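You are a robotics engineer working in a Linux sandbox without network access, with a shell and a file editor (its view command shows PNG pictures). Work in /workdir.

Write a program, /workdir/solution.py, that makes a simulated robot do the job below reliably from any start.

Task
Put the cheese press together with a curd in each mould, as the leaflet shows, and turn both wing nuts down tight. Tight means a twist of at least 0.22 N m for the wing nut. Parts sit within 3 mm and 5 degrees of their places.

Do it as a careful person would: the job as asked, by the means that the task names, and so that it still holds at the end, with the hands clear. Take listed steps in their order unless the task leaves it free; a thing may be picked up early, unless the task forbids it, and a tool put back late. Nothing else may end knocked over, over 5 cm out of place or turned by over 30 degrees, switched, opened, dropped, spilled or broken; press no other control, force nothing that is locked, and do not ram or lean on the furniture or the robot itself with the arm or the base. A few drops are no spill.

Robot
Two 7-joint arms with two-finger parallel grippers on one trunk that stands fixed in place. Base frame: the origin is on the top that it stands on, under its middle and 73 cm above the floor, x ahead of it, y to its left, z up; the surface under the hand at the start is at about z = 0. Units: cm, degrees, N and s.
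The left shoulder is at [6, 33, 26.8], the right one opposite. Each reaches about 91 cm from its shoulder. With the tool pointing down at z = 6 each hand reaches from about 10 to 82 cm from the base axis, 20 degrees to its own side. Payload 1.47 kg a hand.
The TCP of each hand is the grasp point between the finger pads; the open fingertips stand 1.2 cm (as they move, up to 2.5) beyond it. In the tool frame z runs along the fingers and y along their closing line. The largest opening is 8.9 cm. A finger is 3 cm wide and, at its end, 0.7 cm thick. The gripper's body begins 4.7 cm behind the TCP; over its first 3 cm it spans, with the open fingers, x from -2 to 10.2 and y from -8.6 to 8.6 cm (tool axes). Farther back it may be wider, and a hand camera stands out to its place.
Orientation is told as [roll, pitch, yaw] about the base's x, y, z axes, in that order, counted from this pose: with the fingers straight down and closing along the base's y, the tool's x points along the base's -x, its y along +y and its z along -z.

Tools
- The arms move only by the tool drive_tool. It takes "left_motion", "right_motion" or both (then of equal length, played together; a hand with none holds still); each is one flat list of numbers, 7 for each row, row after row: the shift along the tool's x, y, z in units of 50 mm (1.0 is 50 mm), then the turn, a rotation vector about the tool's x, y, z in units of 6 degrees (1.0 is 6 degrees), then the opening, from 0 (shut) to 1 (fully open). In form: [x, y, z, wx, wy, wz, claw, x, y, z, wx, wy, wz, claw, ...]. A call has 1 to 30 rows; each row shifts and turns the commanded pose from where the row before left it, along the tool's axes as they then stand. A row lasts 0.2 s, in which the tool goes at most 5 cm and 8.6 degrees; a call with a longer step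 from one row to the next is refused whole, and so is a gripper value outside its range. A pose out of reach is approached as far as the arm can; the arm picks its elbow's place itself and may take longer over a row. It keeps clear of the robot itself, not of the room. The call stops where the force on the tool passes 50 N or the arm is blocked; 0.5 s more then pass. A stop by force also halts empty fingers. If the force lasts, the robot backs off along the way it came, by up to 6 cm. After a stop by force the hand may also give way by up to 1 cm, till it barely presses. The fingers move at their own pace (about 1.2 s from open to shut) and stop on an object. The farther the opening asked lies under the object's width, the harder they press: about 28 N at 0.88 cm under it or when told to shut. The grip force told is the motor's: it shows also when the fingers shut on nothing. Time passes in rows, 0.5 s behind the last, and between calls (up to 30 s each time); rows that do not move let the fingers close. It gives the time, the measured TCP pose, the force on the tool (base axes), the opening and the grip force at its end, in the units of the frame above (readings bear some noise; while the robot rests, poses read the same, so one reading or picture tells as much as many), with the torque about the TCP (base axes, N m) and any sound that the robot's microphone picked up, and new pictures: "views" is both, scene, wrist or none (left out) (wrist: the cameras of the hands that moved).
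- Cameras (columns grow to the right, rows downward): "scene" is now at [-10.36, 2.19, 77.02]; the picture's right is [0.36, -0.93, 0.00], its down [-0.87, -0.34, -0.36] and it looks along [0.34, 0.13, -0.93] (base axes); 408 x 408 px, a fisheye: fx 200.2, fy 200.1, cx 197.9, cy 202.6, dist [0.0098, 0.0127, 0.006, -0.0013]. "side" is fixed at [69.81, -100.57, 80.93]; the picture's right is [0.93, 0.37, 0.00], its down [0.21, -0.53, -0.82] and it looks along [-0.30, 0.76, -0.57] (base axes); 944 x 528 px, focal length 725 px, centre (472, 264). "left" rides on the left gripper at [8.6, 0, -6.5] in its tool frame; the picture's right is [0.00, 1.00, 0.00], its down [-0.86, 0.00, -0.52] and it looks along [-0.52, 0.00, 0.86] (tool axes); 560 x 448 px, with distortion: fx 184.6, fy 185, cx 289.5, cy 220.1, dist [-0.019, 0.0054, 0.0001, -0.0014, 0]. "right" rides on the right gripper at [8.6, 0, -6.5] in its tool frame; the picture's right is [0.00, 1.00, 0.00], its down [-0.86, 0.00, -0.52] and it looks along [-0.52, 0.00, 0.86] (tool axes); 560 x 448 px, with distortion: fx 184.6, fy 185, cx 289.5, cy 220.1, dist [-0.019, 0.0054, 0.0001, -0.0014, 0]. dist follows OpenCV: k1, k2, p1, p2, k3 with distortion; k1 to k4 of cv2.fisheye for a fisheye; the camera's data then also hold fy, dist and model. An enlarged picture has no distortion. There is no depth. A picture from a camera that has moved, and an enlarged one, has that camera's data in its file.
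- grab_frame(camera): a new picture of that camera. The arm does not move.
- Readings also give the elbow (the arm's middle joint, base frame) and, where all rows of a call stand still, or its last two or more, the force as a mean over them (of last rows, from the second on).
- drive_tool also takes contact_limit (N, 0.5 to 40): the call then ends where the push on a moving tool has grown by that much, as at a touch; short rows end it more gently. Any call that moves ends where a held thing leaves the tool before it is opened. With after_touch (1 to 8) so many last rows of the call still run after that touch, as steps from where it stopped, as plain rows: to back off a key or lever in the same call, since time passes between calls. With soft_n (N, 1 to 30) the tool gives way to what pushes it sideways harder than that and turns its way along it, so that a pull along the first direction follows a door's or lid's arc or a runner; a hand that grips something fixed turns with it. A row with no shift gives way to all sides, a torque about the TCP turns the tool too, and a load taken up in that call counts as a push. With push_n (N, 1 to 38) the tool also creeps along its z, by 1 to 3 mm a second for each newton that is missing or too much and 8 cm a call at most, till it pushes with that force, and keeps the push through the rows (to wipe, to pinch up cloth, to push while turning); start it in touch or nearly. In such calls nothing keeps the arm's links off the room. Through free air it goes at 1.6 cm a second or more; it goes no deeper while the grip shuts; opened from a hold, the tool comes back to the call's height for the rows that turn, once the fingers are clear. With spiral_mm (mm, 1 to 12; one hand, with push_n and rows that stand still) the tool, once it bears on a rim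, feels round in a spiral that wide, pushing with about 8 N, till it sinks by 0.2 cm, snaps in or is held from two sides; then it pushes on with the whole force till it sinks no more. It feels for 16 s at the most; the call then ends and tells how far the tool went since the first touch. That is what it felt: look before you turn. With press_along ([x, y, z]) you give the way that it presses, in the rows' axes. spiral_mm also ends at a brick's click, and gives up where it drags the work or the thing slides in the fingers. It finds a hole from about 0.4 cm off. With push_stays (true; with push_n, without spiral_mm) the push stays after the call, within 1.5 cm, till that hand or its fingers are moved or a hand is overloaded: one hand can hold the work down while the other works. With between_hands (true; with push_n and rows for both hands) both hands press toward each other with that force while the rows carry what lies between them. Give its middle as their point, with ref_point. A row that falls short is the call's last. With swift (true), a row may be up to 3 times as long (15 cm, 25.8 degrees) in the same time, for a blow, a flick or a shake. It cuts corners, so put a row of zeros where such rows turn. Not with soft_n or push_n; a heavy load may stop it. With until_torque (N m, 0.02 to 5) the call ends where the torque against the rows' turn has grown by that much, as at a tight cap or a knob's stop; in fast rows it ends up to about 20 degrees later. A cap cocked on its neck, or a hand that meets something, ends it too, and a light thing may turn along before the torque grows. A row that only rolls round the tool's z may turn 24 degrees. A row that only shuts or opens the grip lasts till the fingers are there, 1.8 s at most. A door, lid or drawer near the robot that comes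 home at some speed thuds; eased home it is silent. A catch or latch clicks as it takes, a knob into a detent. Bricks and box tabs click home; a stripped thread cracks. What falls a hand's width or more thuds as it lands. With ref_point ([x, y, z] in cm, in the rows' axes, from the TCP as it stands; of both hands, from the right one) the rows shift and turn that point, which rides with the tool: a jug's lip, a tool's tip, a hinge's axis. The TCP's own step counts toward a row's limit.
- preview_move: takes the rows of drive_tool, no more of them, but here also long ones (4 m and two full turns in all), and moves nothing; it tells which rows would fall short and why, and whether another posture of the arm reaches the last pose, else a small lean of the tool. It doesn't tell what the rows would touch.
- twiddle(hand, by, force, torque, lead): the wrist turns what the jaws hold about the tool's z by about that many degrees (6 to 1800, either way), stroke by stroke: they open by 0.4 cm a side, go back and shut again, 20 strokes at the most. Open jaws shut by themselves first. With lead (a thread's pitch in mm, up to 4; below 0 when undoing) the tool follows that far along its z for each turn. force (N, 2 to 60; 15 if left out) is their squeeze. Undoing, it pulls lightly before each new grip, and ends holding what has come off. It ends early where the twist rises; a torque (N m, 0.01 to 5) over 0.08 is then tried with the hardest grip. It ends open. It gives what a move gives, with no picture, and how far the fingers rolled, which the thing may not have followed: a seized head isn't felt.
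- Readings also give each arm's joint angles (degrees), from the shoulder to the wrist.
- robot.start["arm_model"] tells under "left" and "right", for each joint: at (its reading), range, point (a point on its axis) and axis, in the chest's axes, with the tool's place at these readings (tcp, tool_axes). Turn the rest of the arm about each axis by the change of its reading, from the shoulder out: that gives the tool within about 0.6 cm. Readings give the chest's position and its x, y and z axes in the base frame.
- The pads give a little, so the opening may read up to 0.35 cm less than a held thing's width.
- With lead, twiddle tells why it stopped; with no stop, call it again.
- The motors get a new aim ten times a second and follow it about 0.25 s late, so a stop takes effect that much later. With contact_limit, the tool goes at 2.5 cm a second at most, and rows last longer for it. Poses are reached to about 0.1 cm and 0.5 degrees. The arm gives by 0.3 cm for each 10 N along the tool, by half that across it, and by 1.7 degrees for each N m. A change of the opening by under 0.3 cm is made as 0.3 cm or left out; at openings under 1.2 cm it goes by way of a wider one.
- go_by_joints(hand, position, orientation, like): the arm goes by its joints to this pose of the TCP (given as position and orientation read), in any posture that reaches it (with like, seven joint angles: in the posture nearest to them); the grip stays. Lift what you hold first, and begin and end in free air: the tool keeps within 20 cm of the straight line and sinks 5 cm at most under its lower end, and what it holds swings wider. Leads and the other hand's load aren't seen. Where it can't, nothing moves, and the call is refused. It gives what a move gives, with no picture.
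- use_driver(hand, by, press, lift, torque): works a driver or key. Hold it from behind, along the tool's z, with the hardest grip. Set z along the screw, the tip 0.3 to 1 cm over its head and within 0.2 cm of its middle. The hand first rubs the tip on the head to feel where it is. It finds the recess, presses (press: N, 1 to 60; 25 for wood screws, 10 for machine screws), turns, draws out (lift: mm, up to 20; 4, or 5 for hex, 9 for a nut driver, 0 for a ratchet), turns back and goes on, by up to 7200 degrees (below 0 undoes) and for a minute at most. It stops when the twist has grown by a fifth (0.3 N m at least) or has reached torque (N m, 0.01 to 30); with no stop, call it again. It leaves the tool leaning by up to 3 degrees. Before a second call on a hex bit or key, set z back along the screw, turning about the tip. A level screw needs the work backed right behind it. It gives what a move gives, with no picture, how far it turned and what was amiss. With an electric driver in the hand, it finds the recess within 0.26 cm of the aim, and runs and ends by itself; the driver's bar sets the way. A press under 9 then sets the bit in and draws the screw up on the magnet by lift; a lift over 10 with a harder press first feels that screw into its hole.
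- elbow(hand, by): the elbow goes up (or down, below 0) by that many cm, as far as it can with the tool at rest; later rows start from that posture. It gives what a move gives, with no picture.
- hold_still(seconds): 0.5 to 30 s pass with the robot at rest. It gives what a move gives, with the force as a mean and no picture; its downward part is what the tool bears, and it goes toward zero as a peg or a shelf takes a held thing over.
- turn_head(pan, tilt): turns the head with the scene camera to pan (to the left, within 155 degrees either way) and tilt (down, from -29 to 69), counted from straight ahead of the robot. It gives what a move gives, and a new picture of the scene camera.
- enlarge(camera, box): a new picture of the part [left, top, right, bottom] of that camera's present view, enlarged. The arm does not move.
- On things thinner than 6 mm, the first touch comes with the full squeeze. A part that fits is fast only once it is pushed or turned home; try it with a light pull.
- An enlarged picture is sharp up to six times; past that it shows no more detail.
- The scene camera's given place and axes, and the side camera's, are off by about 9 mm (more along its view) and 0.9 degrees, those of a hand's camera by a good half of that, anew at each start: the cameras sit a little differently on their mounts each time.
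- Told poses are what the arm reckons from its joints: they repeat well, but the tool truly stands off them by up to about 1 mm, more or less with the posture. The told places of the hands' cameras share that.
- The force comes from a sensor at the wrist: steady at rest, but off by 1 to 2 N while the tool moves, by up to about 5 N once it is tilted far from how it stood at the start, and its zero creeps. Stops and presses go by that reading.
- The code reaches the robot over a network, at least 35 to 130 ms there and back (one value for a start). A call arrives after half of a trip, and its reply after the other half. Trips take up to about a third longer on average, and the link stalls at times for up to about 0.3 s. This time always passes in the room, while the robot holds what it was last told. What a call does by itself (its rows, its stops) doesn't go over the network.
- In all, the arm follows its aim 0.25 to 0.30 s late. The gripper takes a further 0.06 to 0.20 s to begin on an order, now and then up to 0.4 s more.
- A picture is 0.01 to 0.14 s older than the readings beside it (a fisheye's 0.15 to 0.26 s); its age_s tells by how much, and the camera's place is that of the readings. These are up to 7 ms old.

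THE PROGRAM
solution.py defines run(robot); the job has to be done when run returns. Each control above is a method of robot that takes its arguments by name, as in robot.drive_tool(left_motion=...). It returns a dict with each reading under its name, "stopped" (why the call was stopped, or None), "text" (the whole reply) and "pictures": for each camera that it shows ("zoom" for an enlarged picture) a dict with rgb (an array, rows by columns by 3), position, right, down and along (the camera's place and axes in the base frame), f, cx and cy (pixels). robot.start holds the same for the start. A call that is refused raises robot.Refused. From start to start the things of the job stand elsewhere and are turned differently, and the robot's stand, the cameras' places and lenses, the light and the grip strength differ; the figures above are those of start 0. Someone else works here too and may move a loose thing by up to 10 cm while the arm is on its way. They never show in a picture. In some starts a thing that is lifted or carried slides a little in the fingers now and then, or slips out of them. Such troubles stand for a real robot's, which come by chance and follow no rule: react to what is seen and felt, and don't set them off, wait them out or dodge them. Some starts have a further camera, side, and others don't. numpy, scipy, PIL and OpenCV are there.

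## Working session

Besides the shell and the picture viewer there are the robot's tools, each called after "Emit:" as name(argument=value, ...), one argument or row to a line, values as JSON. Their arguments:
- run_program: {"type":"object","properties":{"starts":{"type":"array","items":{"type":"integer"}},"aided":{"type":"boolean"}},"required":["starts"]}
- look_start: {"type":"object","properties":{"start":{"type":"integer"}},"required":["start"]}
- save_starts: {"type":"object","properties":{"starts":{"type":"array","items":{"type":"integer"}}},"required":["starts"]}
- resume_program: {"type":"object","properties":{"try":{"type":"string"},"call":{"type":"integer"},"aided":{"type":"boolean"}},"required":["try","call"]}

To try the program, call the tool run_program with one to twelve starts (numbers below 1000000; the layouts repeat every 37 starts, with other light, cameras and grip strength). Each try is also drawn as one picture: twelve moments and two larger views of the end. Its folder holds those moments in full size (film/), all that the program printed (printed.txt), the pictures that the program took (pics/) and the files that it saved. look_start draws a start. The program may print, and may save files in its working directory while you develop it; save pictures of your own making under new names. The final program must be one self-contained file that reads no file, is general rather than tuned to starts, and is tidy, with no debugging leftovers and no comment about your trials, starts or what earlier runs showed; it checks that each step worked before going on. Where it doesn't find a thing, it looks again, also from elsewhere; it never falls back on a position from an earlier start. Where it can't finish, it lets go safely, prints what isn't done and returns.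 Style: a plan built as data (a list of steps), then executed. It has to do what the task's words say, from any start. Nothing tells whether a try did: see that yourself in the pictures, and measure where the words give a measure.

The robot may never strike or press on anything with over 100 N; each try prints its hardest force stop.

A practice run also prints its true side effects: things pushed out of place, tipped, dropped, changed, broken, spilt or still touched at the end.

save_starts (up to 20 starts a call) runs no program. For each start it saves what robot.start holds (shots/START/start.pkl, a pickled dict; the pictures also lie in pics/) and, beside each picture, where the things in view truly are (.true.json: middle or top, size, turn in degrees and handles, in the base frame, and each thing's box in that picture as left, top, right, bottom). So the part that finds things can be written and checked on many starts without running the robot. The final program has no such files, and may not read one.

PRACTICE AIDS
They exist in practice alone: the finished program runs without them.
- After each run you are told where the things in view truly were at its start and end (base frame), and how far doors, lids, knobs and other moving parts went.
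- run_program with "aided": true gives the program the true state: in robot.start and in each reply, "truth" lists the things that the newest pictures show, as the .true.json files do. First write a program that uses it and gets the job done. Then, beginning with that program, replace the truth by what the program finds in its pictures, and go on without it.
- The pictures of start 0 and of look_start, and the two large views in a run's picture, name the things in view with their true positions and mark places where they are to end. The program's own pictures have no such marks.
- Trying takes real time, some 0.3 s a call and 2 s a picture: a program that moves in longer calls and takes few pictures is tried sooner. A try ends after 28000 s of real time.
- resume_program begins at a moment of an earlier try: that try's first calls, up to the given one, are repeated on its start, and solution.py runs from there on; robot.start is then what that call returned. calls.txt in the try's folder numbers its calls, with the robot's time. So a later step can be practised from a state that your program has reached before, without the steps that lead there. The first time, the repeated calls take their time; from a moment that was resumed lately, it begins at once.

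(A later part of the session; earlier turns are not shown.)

View /tmp/m.jpg

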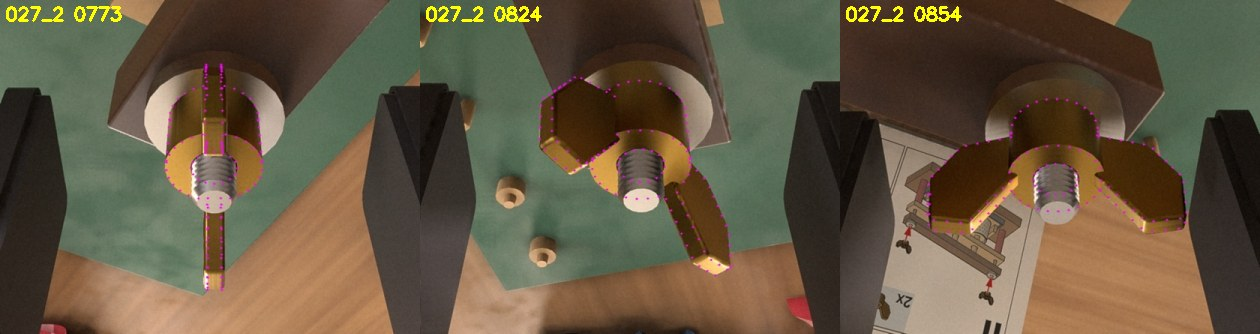

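```bash
cd /workdir && wc -l src/*.py dev/*.py | tail -50 && cat src/a_geometry.py src/b_kit.py
```

```text
   191 src/a_geometry.py
   169 src/b_kit.py
   156 src/c_fit.py
   222 src/d_find.py
   170 src/e_arm.py
   208 src/f_grasp.py
   563 src/g_work.py
    22 src/h_plan.py
    22 dev/cal0.py
    44 dev/cal1.py
    31 dev/col.py
    16 dev/crop.py
     8 dev/data.py
    20 dev/det.py
    20 dev/devcam.py
    30 dev/dims.py
    40 dev/e1.py
    41 dev/e2.py
    39 dev/e3.py
    58 dev/explib.py
     3 dev/hl.py
    57 dev/hooks.py
    31 dev/m2.py
     7 dev/m3.py
    26 dev/m4.py
    35 dev/mc.py
    55 dev/meas.py
    11 dev/mont.py
    15 dev/nuthead.py
    22 dev/off.py
    10 dev/offs.py
    11 dev/ov.py
    10 dev/ovs.py
    20 dev/plan_test.py
    18 dev/r1.py
    20 dev/r2.py
    36 dev/r3.py
    35 dev/r4.py
    25 dev/r5.py
    23 dev/r6.py
    25 dev/r7.py
    46 dev/r8.py
     3 dev/sub.py
     7 dev/truth.py
  2621 total
"""Puts the cheese press together as its leaflet shows and turns both wing nuts down tight.

Units are cm, degrees and N. A pose is a 4 x 4 matrix in the robot's base frame.
"""
import contextlib
import functools
import heapq
import itertools
from dataclasses import dataclass, replace

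import cv2
import numpy as np
from scipy import ndimage
from scipy.optimize import least_squares
from scipy.spatial import ConvexHull
from scipy.spatial.distance import cdist
from scipy.spatial.transform import Rotation

# ---------------------------------------------------------------- geometry

X, Y, Z = np.eye(3)


def turn(vector):
    """Rotation matrix (or matrices) of a rotation vector in degrees."""
    return Rotation.from_rotvec(vector, degrees=True).as_matrix()


def turn_vector(matrix):
    return Rotation.from_matrix(matrix).as_rotvec(degrees=True)


def pose(place=(0, 0, 0), axes=np.eye(3)):
    result = np.eye(4)
    result[:3, :3], result[:3, 3] = axes, place
    return result


def spin(vector):
    return pose(axes=turn(vector))


def inverse(frame):
    return pose(-frame[:3, :3].T @ frame[:3, 3], frame[:3, :3].T)


def carry(frame, points):
    return np.asarray(points) @ frame[:3, :3].T + frame[:3, 3]


def unit(vectors):
    return vectors / np.maximum(np.linalg.norm(vectors, axis=-1, keepdims=True), 1e-12)


def wrap(angle):
    return (angle + 180) % 360 - 180


def heading(vector):
    return np.degrees(np.arctan2(vector[1], vector[0]))


def swing(start, end):
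    """Rotation vector of the shortest turn that takes one direction to another."""
    axis = np.cross(start, end)
    return unit(axis) * np.degrees(np.arctan2(np.linalg.norm(axis), np.dot(start, end)))


def lean(frame):
    """Angle between a frame's z and the vertical."""
    return np.degrees(np.arccos(np.clip(frame[2, 2], -1, 1)))


def differences(frames):
    """Shift and turn from each pose to the next, in the axes of the former."""
    steps = np.linalg.inv(frames[:-1]) @ frames[1:]
    return np.c_[steps[:, :3, 3], turn_vector(steps[:, :3, :3])]


def alike(first, second, distance, angle):
    miss = differences(np.array([first, second]))[0]
    return np.linalg.norm(miss[:3]) < distance and np.linalg.norm(miss[3:]) < angle


class Convex:
    """The convex hull of some corners, less some convex holes."""

    def __init__(self, corners, holes=()):
        self.corners, self.holes = np.asarray(corners, float), holes
        planes = np.unique(ConvexHull(self.corners).equations.round(6), axis=0)
        self.normals, self.offsets = planes[:, :3].T, planes[:, 3]

    def distance(self, points):
        gap = (points @ self.normals + self.offsets).max(-1)
        for hole in self.holes:
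            gap = np.maximum(gap, -hole.distance(points))
        return gap

    def span(self, points, rays, grow):
        """How far along each ray it enters and leaves the hull."""
        height = points @ self.normals + self.offsets - grow
        slope = rays @ self.normals
        slope[np.abs(slope) < 1e-9] = 1e-9
        crossing = -height / slope
        return (np.maximum(np.where(slope < 0, crossing, -1e9).max(1), 0),
                np.minimum(np.where(slope > 0, crossing, 1e9).min(1), 1))

    def hides(self, points, eye, grow):
        rays = eye - points
        enter, leave = self.span(points, rays, grow)
        hidden = leave > enter
        for hole in self.holes:
            hole_enter, hole_leave = hole.span(points, rays, -grow)
            hidden &= (hole_enter > enter) | (hole_leave < leave)
        return hidden


def box(xs, ys, zs, holes=()):
    return Convex(list(itertools.product(xs, ys, zs)), holes)


def circle(radius, z, x=0.0, count=24):
    angle = np.arange(count + 1) * 2 * np.pi / count
    return np.c_[x + radius * np.cos(angle), radius * np.sin(angle), np.full(count + 1, z)]


def drum(radius, low, high, x=0.0, holes=()):
    return Convex(np.r_[circle(radius, low, x), circle(radius, high, x)], holes)


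def rectangle(half_x, half_y, z, x=0.0):
    return np.array([[x + a * half_x, b * half_y, z] for a, b in ((1, 1), (-1, 1), (-1, -1), (1, -1), (1, 1))])


class Shape:
    """A rigid thing: its solids, and the edges that show in a picture.

    paths are polylines, rings are (radius, z, x) and walls are upright cylinders (radius, low, high, x).
    """

    def __init__(self, solids, paths=(), rings=(), walls=(), step=0.5):
        self.solids, self.step = solids, step
        points, tangents, radii = [np.zeros((0, 3))], [np.zeros((0, 3))], []

        def add_line(start, end, radius):
            count = max(1, round(np.linalg.norm(end - start) / step))
            points.append(start + np.outer((np.arange(count) + 0.5) / count, end - start))
            tangents.append(np.tile(unit(end - start), (count, 1)))
            radii.extend([radius] * count)

        for path in paths:
            for start, end in zip(path, path[1:]):
                add_line(start, end, 0)
        for radius, z, x in rings:
            ring = circle(radius, z, x, max(16, round(2 * np.pi * radius / step)))[:-1]
            points.append(ring)
            tangents.append(unit(np.cross(Z, ring - x * X)))
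            radii.extend([0] * len(ring))
        for radius, low, high, x in walls:
            for side in (-1, 1):
                add_line(np.array([x, 0, low]), np.array([x, 0, high]), side * radius)
        self.points, self.tangents, self.radii = np.vstack(points), np.vstack(tangents), np.array(radii)
        self.corners = np.vstack([solid.corners for solid in solids])
        self.middle = (self.corners.min(0) + self.corners.max(0)) / 2
        self.reach = np.linalg.norm(self.corners - self.middle, axis=1).max()

    def outline(self, eye):
        """The edge points, with those of the walls put on their silhouettes as seen from eye."""
        toward = (eye - self.points) * [1, 1, 0]
        share = np.clip(self.radii / np.maximum(np.linalg.norm(toward, axis=1), 1e-6), -1, 1)[:, None]
        toward = unit(toward)
        return self.points + self.radii[:, None] * (share * toward + np.sqrt(1 - share ** 2) * np.cross(Z, toward))

    def distance(self, points):
        return np.min([solid.distance(points) for solid in self.solids], axis=0)

    def hides(self, points, eye, grow):
        return np.any([solid.hides(points, eye, grow) for solid in self.solids], axis=0)

    def layer(self, inner, outer, count):
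        """Points that lie between two distances from the surface."""
        low, high = self.corners.min(0) - outer, self.corners.max(0) + outer
        points = np.random.default_rng(0).uniform(low, high, (60000, 3))
        gap = self.distance(points)
        return points[(gap > inner) & (gap < outer)][:count]

    def probes(self):
        """A few points within the shape, a few just outside it, and a few on its edges."""
        edges = self.points[self.radii == 0]
        return self.layer(-1.0, -0.03, 90), self.layer(0.5, 1.1, 90), edges[::max(1, len(edges) // 50)]


# ---------------------------------------------------------------- the kit and the hand
# A part's origin is the middle of its underside; its x runs along its length.

RODS, MOULDS = (-14.2, 14.2), (0.0, -6.7, 6.7)
BASE_TOP, RECESS_FLOOR, ROD_TOP = 2.55, 2.1, 18.45
PLAIN_TIP = 1.1         # how far a nut slides onto a rod before the thread takes it
LEAD = 0.125            # how far it goes down in one turn
FLOOR = 0.4             # thickness of the pan's and the moulds' floors
MAT_HALF, MAT_TOP = (43, 16), 1.0
DOWN = np.diag([-1.0, 1.0, -1.0])
FULL_OPENING = 8.9


def slab(half_x, half_y, height, holes=()):
    return box((-half_x, half_x), (-half_y, half_y), (0, height), holes)


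def base_shape():
    recess = box((-11.9, 11.9), (-5.17, 5.17), (RECESS_FLOOR, 4))
    return Shape([slab(16.5, 6.5, BASE_TOP, [recess]), *(drum(0.4, BASE_TOP, ROD_TOP - 0.1, x) for x in RODS)],
                 [rectangle(16.5, 6.5, BASE_TOP), rectangle(16.5, 6.5, 0), rectangle(11.9, 5.17, BASE_TOP)],
                 [(radius, z, x) for x in RODS for radius, z in ((0.3, ROD_TOP), (0.4, ROD_TOP - 0.15))],
                 [(0.4, 8, ROD_TOP - 0.15, x) for x in RODS])


def pan_shape():
    return Shape([slab(11.75, 5, 2, [box((-11.45, 11.45), (-4.7, 4.7), (FLOOR, 3))])],
                 [rectangle(11.75, 5, 2), rectangle(11.75, 5, 0), rectangle(11.45, 4.7, 2)])


def holder_shape():
    tabs = (-10.68, 10.68)
    return Shape([slab(11.25, 4.5, 1, [drum(3, -1, 2, x) for x in MOULDS]),
                  *(box((x - 0.45, x + 0.45), (-2.5, 2.5), (1, 3.4)) for x in tabs)],
                 [rectangle(11.25, 4.5, 1), rectangle(11.25, 4.5, 0), *(rectangle(0.4, 2.45, 3.3, x) for x in tabs)],
                 [(3, z, x) for x in MOULDS for z in (0, 1)])


def bar_shape(half_width, height, holes):
    return Shape([slab(16, half_width, height, [drum(radius, -1, height + 1, x) for radius, x in holes])],
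                 [rectangle(16, half_width, z) for z in (0, height)],
                 [(radius, z, x) for radius, x in holes for z in (0, height)])


def tube_shape(radius, bore, height, floor=-1.0, step=0.4):
    rings = [(radius, 0, 0), (radius, height, 0), (bore, height, 0)] + [(bore, 0, 0)] * (floor < 0)
    return Shape([drum(radius, 0, height, 0, [drum(bore, floor, height + 1)])], [], rings,
                 [(radius, 0, height, 0)], step)


def curd_shape(flattened=1.0):
    rings = [circle(radius, z, count=32) * [1, flattened, 1] for radius, z in ((2, 0.02), (2.35, 0.4), (2.35, 3.8), (2, 4.18))]
    return Shape([Convex(np.vstack(rings))], rings, [], [(2.35 * flattened, 0.4, 3.8, 0)], 0.4)


def plunger_shape():
    return Shape([drum(2.45, 0, 1.4), Convex(np.r_[circle(0.8, 1.4), circle(0.8, 6.8), circle(0.5, 7.2)])], [],
                 [(2.45, 0.1, 0), (2.45, 1.4, 0), (0.8, 6.8, 0), (0.5, 7.2, 0)],
                 [(2.45, 0.1, 1.4, 0), (0.8, 2.2, 6.8, 0)], 0.4)


def nut_shape():
    wing = np.array([(0.75, 0.24), (1.81, 0.52), (2.3, 1.32), (2.2, 2.2), (1.51, 2.28), (0.75, 1.28)])
    faces = [[np.c_[side * wing[:, 0], np.full(6, y), wing[:, 1]] for y in (-0.13, 0.13)] for side in (-1, 1)]
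    return Shape([drum(0.86, 0, 1.23, 0, [drum(0.41, -1, 2)]), *(Convex(np.vstack(pair)) for pair in faces)],
                 faces[0] + faces[1], [(radius, z, 0) for radius in (0.86, 0.41) for z in (0, 1.23)],
                 [(0.86, 0, 1.23, 0)], 0.2)


@dataclass(frozen=True)
class Pinch:
    """A place to take a part by. Unless frame turns it, the hand comes from above and closes along the part's y."""
    middle: tuple
    width: float
    depths: tuple                       # how far past the middle the fingertips may go, best first
    pitches: tuple = (0,)               # how far the hand may lean about the closing line
    frame: tuple = (0, 0, 0)
    squeeze: float = 1.0                # how far under the width the fingers are told to close
    aside: float = 0.95                 # how far off the pads' middle a leaning hand may take it
    askew: float = 0.0                  # how far a lying part may be rolled out of line with the fingers
    scoops: bool = False                # the fingertips have to close right on the surface


@dataclass(frozen=True, eq=False)
class Kind:
    name: str
    shape: Shape
    colour: str = ""
    count: int = 1
    pinches: tuple = ()
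    round: bool = False                 # the same however it is turned about its z
    flips: bool = False                 # the same upside down
    drop: float = 0.0                   # how far above its seat it may be let go
    squeezed: Shape = None              # its shape between the fingers, if it is soft


ANY_PITCH = (0, 15, 30, 45, 57)
LENGTHWISE, ENDWISE = (0, 0, 90), (90, 0, 0)
MAT = Kind("mat", Shape([slab(*MAT_HALF, MAT_TOP)], [rectangle(*MAT_HALF, MAT_TOP)], step=1.0))
BASE = Kind("base", base_shape(), "brown")
PAN = Kind("pan", pan_shape(), "blue", 1, (Pinch((0, 4.85, 1.4), 0.3, (0.75, 0.4)),), drop=0.4)
HOLDER = Kind("mould holder", holder_shape(), "pale", 1,
              (Pinch((0, 0, 0.6), 8.0, (0.3,), frame=LENGTHWISE), Pinch((3.35, 0, 0.6), 1.3, (0.3,), frame=LENGTHWISE)))
MOULD = Kind("mould", tube_shape(2.9, 2.6, 6.5, FLOOR), "grey", 3,
             (Pinch((0, 0, 4.8), 5.8, (1.2, 0.5), ANY_PITCH), Pinch((0, 0, 2.5), 5.8, (0.8,), (90, 135))), True)
CURD = Kind("curd", curd_shape(), "cream", 3, (Pinch((0, 0, 3.2), 4.7, (0.5,), ANY_PITCH, squeeze=0.65),),
            True, True, 3.9, curd_shape(0.91))
PLUNGER = Kind("plunger", plunger_shape(), "pale", 3, (Pinch((0, 0, 5.5), 1.6, (1.0, 0.4), ANY_PITCH),), True)
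SPACER = Kind("spacer", tube_shape(1.0, 0.45, 8), "red", 2,
              (Pinch((0, 0, 7), 2.0, (0.9, 0.3), ANY_PITCH), Pinch((0, 0, 4.5), 2.0, (0.7, 0.3), (33, 45, 57, 90))),
              True, True, 3.6)
GUIDE_BAR = Kind("guide bar", bar_shape(2.0, 1.4, [(0.47, x) for x in RODS] + [(0.95, x) for x in MOULDS]), "pale", 1,
                 (Pinch((0, 0, 0.7), 4.0, (0.45, 0.0, -0.2)),), flips=True)
PRESS_BAR = Kind("press bar", bar_shape(1.6, 1.8, [(0.47, x) for x in RODS]), "dark", 1,
                 (Pinch((0, 0, 0.9), 3.2, (0.6, 0.1, -0.2)),), flips=True)
WASHER = Kind("washer", tube_shape(1.4, 0.45, 0.5, step=0.25), "grey", 2,
              (Pinch((0, 0, 0.25), 2.8, (0.5, 0.13), (0, 15)),), True, True, 0.9)
WING_TIPS = Pinch((0, 0, 1.4), 4.6, (0.9, 0.6), (0, 135), LENGTHWISE)
NUT = Kind("wing nut", nut_shape(), "brass", 2,
           (WING_TIPS, Pinch((0, 0, 1.4), 4.6, (0.72, 0.55, 0.4), (90, 120), LENGTHWISE, aside=0.6, askew=21, scoops=True),
            Pinch((0, 0, 1.14), 2.28, (0.72, 0.55), (0,), ENDWISE, askew=21),
            Pinch((1.75, 0, 1.4), 0.3, (0.7,), (33, 45, 57, 90))))
# Let go at this tilt on the rim of its hub, a nut rocks upright.
TILTED = pose((0, -0.86, 0)) @ spin(X * 30) @ pose((0, 0.86, 0))
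PARTS = (PAN, HOLDER, GUIDE_BAR, PRESS_BAR, MOULD, CURD, PLUNGER, SPACER, NUT, WASHER)

# To keep clear of: the arms' columns, the head's mast, the idle hand, and the leaflet on its stand (in the mat's frame).
COLUMN = Kind("column", Shape([drum(6.8, 0, 22)]))
MAST = Kind("mast", Shape([box((-10, 7.5), (-4.5, 4.5), (0, 13)), Convex(np.r_[rectangle(2, 2, 12), rectangle(2, 2, 62, -14)])]))
IDLE_HAND = Kind("hand", Shape([drum(12, -3, 35)]))
LEAFLET = Kind("leaflet", Shape([Convex([(x, y, z) for x in (-20, 24) for y, z in ((-17.3, 0), (-40, 0), (-32.7, 27))])]))

CAMERA = pose((8.6, 0, -6.5), turn(Y * -31.13) @ turn(Z * 90))


def fingertip(opening):
    """How far beyond the TCP the fingers end; they swing on links."""
    return np.sqrt(5.5 ** 2 - (opening / 2 - 0.9) ** 2) - 3.0


def block_surface(near, far, step):
    """Points all over the block between two rectangles (x from, x to, y from, y to, z)."""
    sizes = np.maximum(near[1] - near[0], far[1] - far[0]), max(near[3] - near[2], far[3] - far[2]), near[4] - far[4]
    grid = np.array(list(itertools.product(*(np.linspace(0, 1, 1 + int(np.ceil(size / step))) for size in sizes))))
    u, v, w = grid[((grid == 0) | (grid == 1)).any(1)].T
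    x0, x1, y0, y1, z = (np.outer(1 - w, near) + np.outer(w, far)).T
    return np.c_[x0 + u * (x1 - x0), y0 + v * (y1 - y0), z]


@functools.cache
def hand_model(opening):
    """The gripper in its tool frame: its shape, points on it, and the room that each point needs."""
    pad, tip = opening / 2, fingertip(opening)
    elbow = 4.8 + 0.85 * pad
    finger = [((-1.5, 1.5, pad, pad + 0.65, tip), (-1.5, 1.5, pad, pad + 0.65, tip - 3.8), 0.5, 0.0),
              ((-1, 1, pad, pad + 1.25, tip - 1.4), (-1.3, 1.3, pad, pad + 1.6, tip - 4.3), 0.7, 0.1),
              ((-0.8, 0.8, pad, pad + 2, tip - 4), (-0.8, 0.8, 2, elbow, -6), 0.7, 0.3),
              ((-0.8, 0.8, 4, elbow, -6), (-0.8, 0.8, 4, 5, -9), 0.7, 0.3)]
    blocks = [(block_surface(near, far, step) * [1, side, 1], room) for near, far, step, room in finger
              for side in (-1, 1)]
    blocks += [(block_surface(near, far, 0.9), 0.4) for near, far in (
        ((-2, 2.7, -5.1, 5.1, -4.7), (-3.75, 3.75, -5.1, 5.1, -15)),
        ((-5.5, -3, -1.6, 1.6, -7.5), (-5.5, -3, -1.6, 1.6, -11.5)))]
    shape = Shape([Convex(points) for points, _ in blocks])
    blocks += [(block_surface((7.2, 10.9, -1.5, 1.5, -5.4), (3, 10.9, -1.5, 1.5, -12), 0.9), 0.4),
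               (np.outer(np.arange(-18, -29, -2), Z), 5.5)]
    return shape, np.vstack([points for points, _ in blocks]), np.concatenate([[room] * len(p) for p, room in blocks])
```

```bash
cd /workdir && cat src/e_arm.py src/f_grasp.py
```

```text
# ---------------------------------------------------------------- arms

class Trouble(Exception):
    """Something did not go as planned; the step may be tried again."""


class Lost(Trouble):
    """A thing has to be looked for, first near the place where it was last known."""

    def __init__(self, message, thing):
        super().__init__(message)
        self.kind, self.place = thing.kind, thing.middle


class Link:
    """The robot, and its newest readings."""

    def __init__(self, robot):
        self.robot, self.reply = robot, robot.start

    def call(self, control, **arguments):
        self.reply = getattr(self.robot, control)(**arguments)
        return self.reply["stopped"]


class Arm:
    """One arm with its gripper and camera.

    Its moves are laid out in coordinates of its own: distance and bearing from the shoulder, height,
    the tool's swing from the vertical (two numbers) and the wrist's twist.
    """

    TWIST_LIMIT = 155

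    def __init__(self, link, name):
        self.link, self.name = link, name
        self.side = 1 if name == "left" else -1
        self.shoulder = np.array([6, 33 * self.side, 26.8])
        self.correction = np.eye(4)
        self.lens = link.robot.start["pictures"][name]
        self.bias = View(self.lens, self.correction, self.side).tool[:3, 3] - self.read("position")
        self.aim, self.claw = self.pose, FULL_OPENING
        self.rest = self.frame(np.array([32, 55 * self.side, 38, 0, 0, 35 * self.side]))

    def read(self, what):
        return np.array(self.link.reply[f"{self.name}_{what}"], float)

    @property
    def pose(self):
        axes = Rotation.from_euler("xyz", self.read("orientation"), degrees=True).as_matrix() @ DOWN
        return pose(self.read("position") + self.bias, axes)

    def coordinates(self, frame):
        away = frame[:2, 3] - self.shoulder[:2]
        tilt = swing(Z, -frame[:3, 2])
        twist = wrap(heading(turn(-tilt) @ frame[:3, 0]) - heading(away))
        return np.array([np.hypot(*away), heading(away), frame[2, 3], tilt[0], tilt[1], twist])

    def frame(self, coordinates):
        distance, bearing, height, *tilt, twist = coordinates
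        place = self.shoulder * [1, 1, 0] + turn(Z * bearing) @ X * distance + Z * height
        return pose(place, turn([*tilt, 0]) @ turn(Z * (bearing + twist + 180)) @ DOWN)

    def between(self, start, end, step, turn_step=8.0):
        """The poses that lead from one pose to another; a long way bends round the shoulder."""
        first, last = self.coordinates(start), self.coordinates(end)
        if abs(first[5]) > self.TWIST_LIMIT + 10:
            wrist = self.side * self.read("joint angles")[6]
            first[5] = wrist + wrap(first[5] - wrist)
        if abs(last[5]) > self.TWIST_LIMIT + 10:
            last[5] = first[5] + wrap(last[5] - first[5])
        straight = np.linalg.norm(end[:3, 3] - start[:3, 3]) < 12

        def sample(count):
            shares = np.arange(count + 1) / count
            frames = np.array([self.frame(first + share * (last - first)) for share in shares])
            if straight:
                frames[:, :3, 3] = start[:3, 3] + np.outer(shares, end[:3, 3] - start[:3, 3])
            return frames

        shifts, turns = np.linalg.norm(differences(sample(10)).reshape(-1, 2, 3), axis=2).max(0)
        return list(sample(int(np.ceil(10.3 * max(shifts / step, turns / turn_step, 0.01))))[1:])

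    def path(self, way, step, turn_step=8.0, pause=1):
        frames = [self.aim]
        for target in way:
            if not np.allclose(target, frames[-1], atol=1e-4):
                frames += [frames[-1]] * pause * (len(frames) > 1) + self.between(frames[-1], target, step, turn_step)
        return frames

    def rows(self, frames, claw):
        steps = differences(np.array(frames)) / [5, 5, 5, 6, 6, 6]
        return {f"{self.name}_motion": np.c_[steps, np.full(len(steps), claw / FULL_OPENING)].ravel().tolist()}

    def follow(self, frames, **options):
        """Drives along poses that begin with the present aim. Returns whether a touch asked for ended it."""
        for first in range(0, len(frames) - 1, 30):
            piece = frames[first:first + 31]
            stopped = self.link.call("drive_tool", **self.rows(piece, self.claw), **options)
            short = not alike(piece[-1], self.pose, 1.5, 6)
            self.aim = self.pose if stopped or short or "push_n" in options else piece[-1]
            if stopped and options and "left the tool" not in stopped:
                return True
            if stopped or short and "push_n" not in options:
                raise Trouble(f"the {self.name} hand did not get there: {stopped or 'it fell short'}")
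        return False

    def move(self, *way, step=4.5, **options):
        return self.follow(self.path(way, step), **options)

    def roll(self, angle, step=23.0, **options):
        """Turns about the tool's own axis, clockwise as seen from above. Returns whether a twist ended it."""
        shares = np.linspace(0, 1, 1 + int(np.ceil(abs(angle) / step)))
        return self.follow([self.aim @ spin(Z * angle * share) for share in shares], **options)

    def grip(self, opening):
        self.claw = min(max(opening, 0), FULL_OPENING)
        for _ in range(2):
            with contextlib.suppress(Trouble):
                return self.follow([self.aim] * 2)

    def untangle(self):
        """Goes to rest by the joints, in the arm's natural posture."""
        angles = Rotation.from_matrix(self.rest[:3, :3] @ DOWN).as_euler("xyz", degrees=True)
        self.link.call("go_by_joints", hand=self.name, position=self.rest[:3, 3].tolist(), orientation=angles.tolist(),
                       like=[-55, -35, 0, 125, 0, 90, 35])
        self.aim = self.pose

    def may_reach(self, frame):
        """A quick test that rules out poses beyond this arm, and those that would stretch it straight."""
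        along = frame[:3, 2]
        flange = frame[:3, 3] - 24.7 * along - self.shoulder
        outward = unit(flange * [1, 1, 0])
        wrist = flange - 7.6 * unit(outward - along * (outward @ along))
        distance, bearing, *_, twist = self.coordinates(frame)
        return (abs(twist) <= self.TWIST_LIMIT and np.hypot(*flange[:2]) > 17 and np.linalg.norm(wrist) < 62.5
                and distance > 8 and abs(bearing) < 125)

    def reaches(self, *way):
        if not all(map(self.may_reach, way)):
            return False
        for coarseness in (1, 2, 4, 8):
            frames = self.path(way, 8 * coarseness, 20 * coarseness, pause=0)
            if len(frames) <= 31:
                break
        try:
            return len(frames) < 2 or "fall short" not in self.link.robot.preview_move(**self.rows(frames, self.claw))["text"]
        except self.link.robot.Refused:
            return False

    def viewpoint(self, target, bearing, down, distance, above=15):
        """The tool pose that has the camera look at a target, which then shows above the picture's middle."""
        axes = turn(Z * bearing) @ turn(Y * (down - 58.9 - above)) @ DOWN
        eye = target - distance * turn(Z * bearing) @ turn(Y * down) @ X
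        return pose(eye - axes @ CAMERA[:3, 3], axes)

    def picture(self, points):
        """An enlarged picture that takes in these points, as far as the camera does."""
        local = carry(inverse(self.pose @ CAMERA @ self.correction), points)
        pixels = local[:, :2] / np.maximum(local[:, 2:], 0.5) * self.lens["f"] + [self.lens["cx"], self.lens["cy"]]
        limit = np.array(self.lens["rgb"].shape[1::-1])
        low, high = np.clip(pixels.min(0), 0, limit), np.clip(pixels.max(0), 0, limit)
        half = limit * np.clip(((high - low) / limit).max() / 2, 1 / 12, 0.49)
        middle = np.clip((low + high) / 2, half, limit - half)
        reply = self.link.robot.enlarge(camera=self.name, box=np.r_[middle - half, middle + half].tolist())
        view = View(reply["pictures"]["zoom"], self.correction, self.side)
        view.hand = [(hand_model(round(float(self.read("opening")), 1))[0], view.tool, 0.12)]
        return view


# ---------------------------------------------------------------- choosing a grasp

STANDOFF = 9.0          # how far behind a grasp the hand stops to look
HOVER = 3.2             # how far above its place a held part is lined up
RELEASE_SLACK = 0.45    # how far each finger opens to let go


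def raised(frame, height):
    return pose(Z * height) @ frame


def backed(frame, distance):
    return frame @ pose(-Z * distance)


class Bench:
    """What is known to be on the table."""

    def __init__(self, mat):
        self.mat = Thing(MAT, mat)
        self.fixtures = [Thing(LEAFLET, mat), Thing(MAST, pose()), *(Thing(COLUMN, pose((6, y, 0))) for y in (33, -33))]
        self.things = []

    def loose(self, kind):
        return [thing for thing in self.things if thing.kind is kind and not thing.placed]

    def besides(self, *left_out):
        return [thing for thing in self.things + self.fixtures if thing not in left_out]

    def gap(self, points, room, obstacles):
        """The smallest gap, up to 2 cm, between points that need some room and the obstacles."""
        room = np.broadcast_to(room, points.shape[:-1]).ravel()
        points = points.reshape(-1, 3)
        near_low, near_high = points - room[:, None] - 2, points + room[:, None] + 2
        lowest, highest, smallest = near_low.min(0), near_high.max(0), 2.0
        for thing in obstacles:
            corners = carry(thing.pose, thing.kind.shape.corners)
            low, high = corners.min(0), corners.max(0)
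            if (lowest < high).all() and (highest > low).all():
                near = ((near_low < high) & (near_high > low)).all(1)
                smallest = min(smallest, (thing.distance(points[near]) - room[near]).min(initial=2))
        return smallest

    def hand_gap(self, frames, opening, obstacles):
        """The same for the hand in some poses; below zero also if it would touch the mat or the table."""
        _, points, room = hand_model(round(opening, 1))
        points = np.array([carry(frame, points) for frame in frames])
        if (points[0, :, 2] - room - floor_under(self.mat, points[0])).min() < 0.07:
            return -1.0
        return self.gap(points, room, obstacles)

    def free_spots(self, thing, near):
        """Upright poses on the mat with room all round, the ones nearest a place first."""
        shape, others = thing.kind.shape, self.besides(thing)
        spots = []
        for x, y in itertools.product(np.arange(-38, 39, 2.0), np.arange(-12, 13, 2.0)):
            spot = self.mat.pose @ pose((x, y, MAT_TOP))
            outline = carry(spot, shape.probes[1])
            around = spot[:3, 3] + circle(5, 0.5)
            if floor_under(self.mat, np.r_[outline, around]).all() and self.gap(np.r_[outline, around], 0, others) > 1:
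                open_air = min(other.distance(spot[None, :3, 3] + Z)[0] for other in others)
                spots.append((np.linalg.norm(spot[:3, 3] - near) - 3 * min(open_air, 12), spot))
        chosen = []
        for _, spot in sorted(spots, key=lambda entry: entry[0]):
            if all(np.linalg.norm(spot[:3, 3] - other[:3, 3]) > 7 for other in chosen):
                chosen.append(spot)
        return chosen[:3]


@dataclass
class Goal:
    """Where a part is to go."""
    pose: np.ndarray
    rise: float = 6.0       # it comes down from this far above
    drop: float = 0.6       # it may be let go this far above
    lean: float = 62.0      # the hand may lean this far
    turns: tuple = ()       # the ways in which it may be turned there, if not just those onto itself


def standing(kind, spot):
    """The goal of standing on a spot, facing any way."""
    turns = [spin(Z * angle) for angle in range(0, 360, 15)]
    return Goal(spot, turns=(*turns, *(one @ TILTED for one in turns if kind is NUT)))


@dataclass
class Grasp:
    cost: float
    arm: Arm
    thing: Thing
    pinch: Pinch
    hold: np.ndarray        # the part's pose in the tool frame
    opening: float
    taken: np.ndarray       # the turn onto itself by which the part's pose is counted when it is taken...
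    put: np.ndarray         # ... and the turn of the goal by which it is put down
    drop: float

    @property
    def tool(self):
        """The tool's pose when it closes on the part."""
        return self.thing.pose @ unrolling(self.thing.pose, self.pinch.askew) @ self.taken @ inverse(self.hold)


@functools.cache
def holds(kind):
    """The ways to hold a part, cheapest first: (cost, pinch, the tool's pose in the part's frame)."""
    found = []
    for rank, pinch in enumerate(kind.pinches):
        for pitch in {sign * pitch for pitch in pinch.pitches for sign in (-1, 1)}:
            asides = (0, -pinch.aside, pinch.aside) if 30 < abs(pitch) <= 90 else (0,)
            for (order, depth), about, aside in itertools.product(enumerate(pinch.depths), (0, 180)[:2 - kind.round], asides):
                tool = (pose(pinch.middle) @ spin(pinch.frame) @ spin(Z * about) @ spin(Y * pitch)
                        @ pose(axes=DOWN) @ pose((aside, 0, depth - fingertip(pinch.width))))
                if kind.shape.distance(carry(tool, hand_model(round(pinch.width + 0.3, 1))[1])).min() > -0.04:
                    found.append((2 * rank + 0.06 * abs(pitch) + 0.6 * order + 0.5 * abs(aside), pinch, tool))
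    return sorted(found, key=lambda entry: entry[0])


def symmetries(kind, frame):
    """The turns of a part onto itself that are worth trying, if it stands so."""
    level = heading(frame[2, :2]) if kind.round and lean(frame) > 2 else 0
    any_way = kind.round and lean(frame) < 60
    turns = [spin(Z * (level + angle)) for angle in range(0, 360, 15 if any_way else 180)]
    if kind.flips and lean(frame) > 45:
        over = pose(kind.shape.middle) @ spin(X * 180) @ pose(-kind.shape.middle)
        turns += [one @ over for one in turns]
    return turns


def unrolling(frame, limit):
    """The turn about its z, up to a limit, that makes a lying part's x level."""
    roll = wrap(2 * heading((frame[2, 1], frame[2, 0]))) / 2 if 45 < lean(frame) < 135 else 0
    return spin(-Z * np.clip(roll, -limit, limit))


def posture_cost(arm, tool):
    distance, *_, tilt_x, tilt_y, twist = arm.coordinates(tool)
    folded = max(0, 25 - arm.coordinates(backed(tool, 24.7))[0])
    return 0.03 * np.hypot(tilt_x, tilt_y) + 0.6 * (twist / 150) ** 4 + (max(0, distance - 40) / 16) ** 2 + (folded / 6) ** 2


def ways_to_take(bench, arms, thing, pinch, tool):
    """For each arm, the ways in which it can close on a part with this hold: (cost, symmetry, opening)."""
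    ways, others = {arm: [] for arm in arms}, bench.besides(thing)
    for symmetry in symmetries(thing.kind, thing.pose):
        at = thing.pose @ unrolling(thing.pose, pinch.askew) @ symmetry @ tool
        able = [arm for arm in arms if lean(at) > 118 and arm.may_reach(at) and arm.may_reach(backed(at, STANDOFF))]
        if not able or bench.hand_gap([at], pinch.width, others) < 0.05:
            continue
        for slack in (0.9, 0.5):
            opening = min(pinch.width + 2 * slack, FULL_OPENING)
            approach = [backed(at, distance) for distance in (0, 1.2, 3, 6, STANDOFF)]
            gap = bench.hand_gap(approach, opening, others)
            if gap > 0.15 and bench.hand_gap(approach[:2], opening, [thing]) > 0.1:
                # Cloths and other clutter lie beside the mat, so the hand keeps to it where it can.
                off_mat = max(0, MAT.shape.distance(carry(inverse(bench.mat.pose), backed(at, 2)[:3, 3]) * [1, 1, 0]))
                cost = 2 * max(0, 1.2 - gap) + 0.9 - slack + 2 * abs(at[2, 1]) + 0.4 * off_mat
                for arm in able:
                    ways[arm].append((cost + posture_cost(arm, at), symmetry, opening))
                break
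    return ways


def ways_to_put(bench, arms, thing, pinch, tool, goal):
    """For each arm, the ways in which it can leave a part at a goal: (cost, symmetry, drop)."""
    ways, others = {arm: [] for arm in arms}, bench.besides(thing)
    opening = min(pinch.width + 2 * RELEASE_SLACK, FULL_OPENING)
    for symmetry in goal.turns or symmetries(thing.kind, goal.pose):
        at = goal.pose @ symmetry @ tool
        able = [arm for arm in arms if lean(at) > 180 - goal.lean and arm.may_reach(at) and arm.may_reach(raised(at, goal.rise))]
        if not able or bench.hand_gap([raised(at, goal.drop)], opening, others) < 0.12:
            continue
        drop = next((drop for drop in np.r_[np.arange(0, goal.drop, 0.15), goal.drop]
                     if all(bench.hand_gap([raised(at, drop)], width, others) > 0.12 for width in (pinch.width, opening))), None)
        if drop is not None:
            gap = bench.hand_gap([raised(at, drop + up) for up in (1.2, 3, 5, 7.5, 10, 13)], opening, others)
            for arm in able if gap > 0.2 else ():
                cost = posture_cost(arm, at) + 2 * max(0, 1.2 - gap) + 0.4 * drop + 30 * (1 - abs(symmetry[2, 2]))
                ways[arm].append((cost, symmetry, drop))
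    return ways


def on_its_side(kind, spot, bearing, roll=0):
    """A part laid on a spot, with its top toward a bearing."""
    frame = pose(spot[:3, 3], turn(Z * (bearing + 90)) @ turn(X * 90) @ turn(Z * roll)) @ pose(-kind.shape.middle)
    return raised(frame, spot[2, 3] - carry(frame, kind.shape.corners)[:, 2].min())


def grasps(bench, arms, thing, goal):
    """Grasps that bring a thing to a goal without a collision, cheapest first."""
    found = []
    for base_cost, pinch, tool in holds(thing.kind):
        found.sort(key=lambda grasp: grasp.cost)
        while found and found[0].cost < base_cost + 2.5:
            yield found.pop(0)
        takes = ways_to_take(bench, arms, thing, pinch, tool)
        able = [arm for arm in arms if takes[arm]]
        puts = ways_to_put(bench, able, thing, pinch, tool, goal) if able else {}
        for arm in able:
            pairs = []
            for (take_cost, taken, opening), (put_cost, put, drop) in itertools.product(takes[arm], puts[arm]):
                twist = wrap(heading((thing.pose @ taken)[:3, 1]) - heading((goal.pose @ put)[:3, 1]))
                pairs.append(Grasp(base_cost + take_cost + put_cost + abs(twist) / 400, arm, thing, pinch,
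                                   inverse(tool), opening, taken, put, drop))
            found += sorted(pairs, key=lambda grasp: grasp.cost)[:12:4]
    yield from sorted(found, key=lambda grasp: grasp.cost)
```

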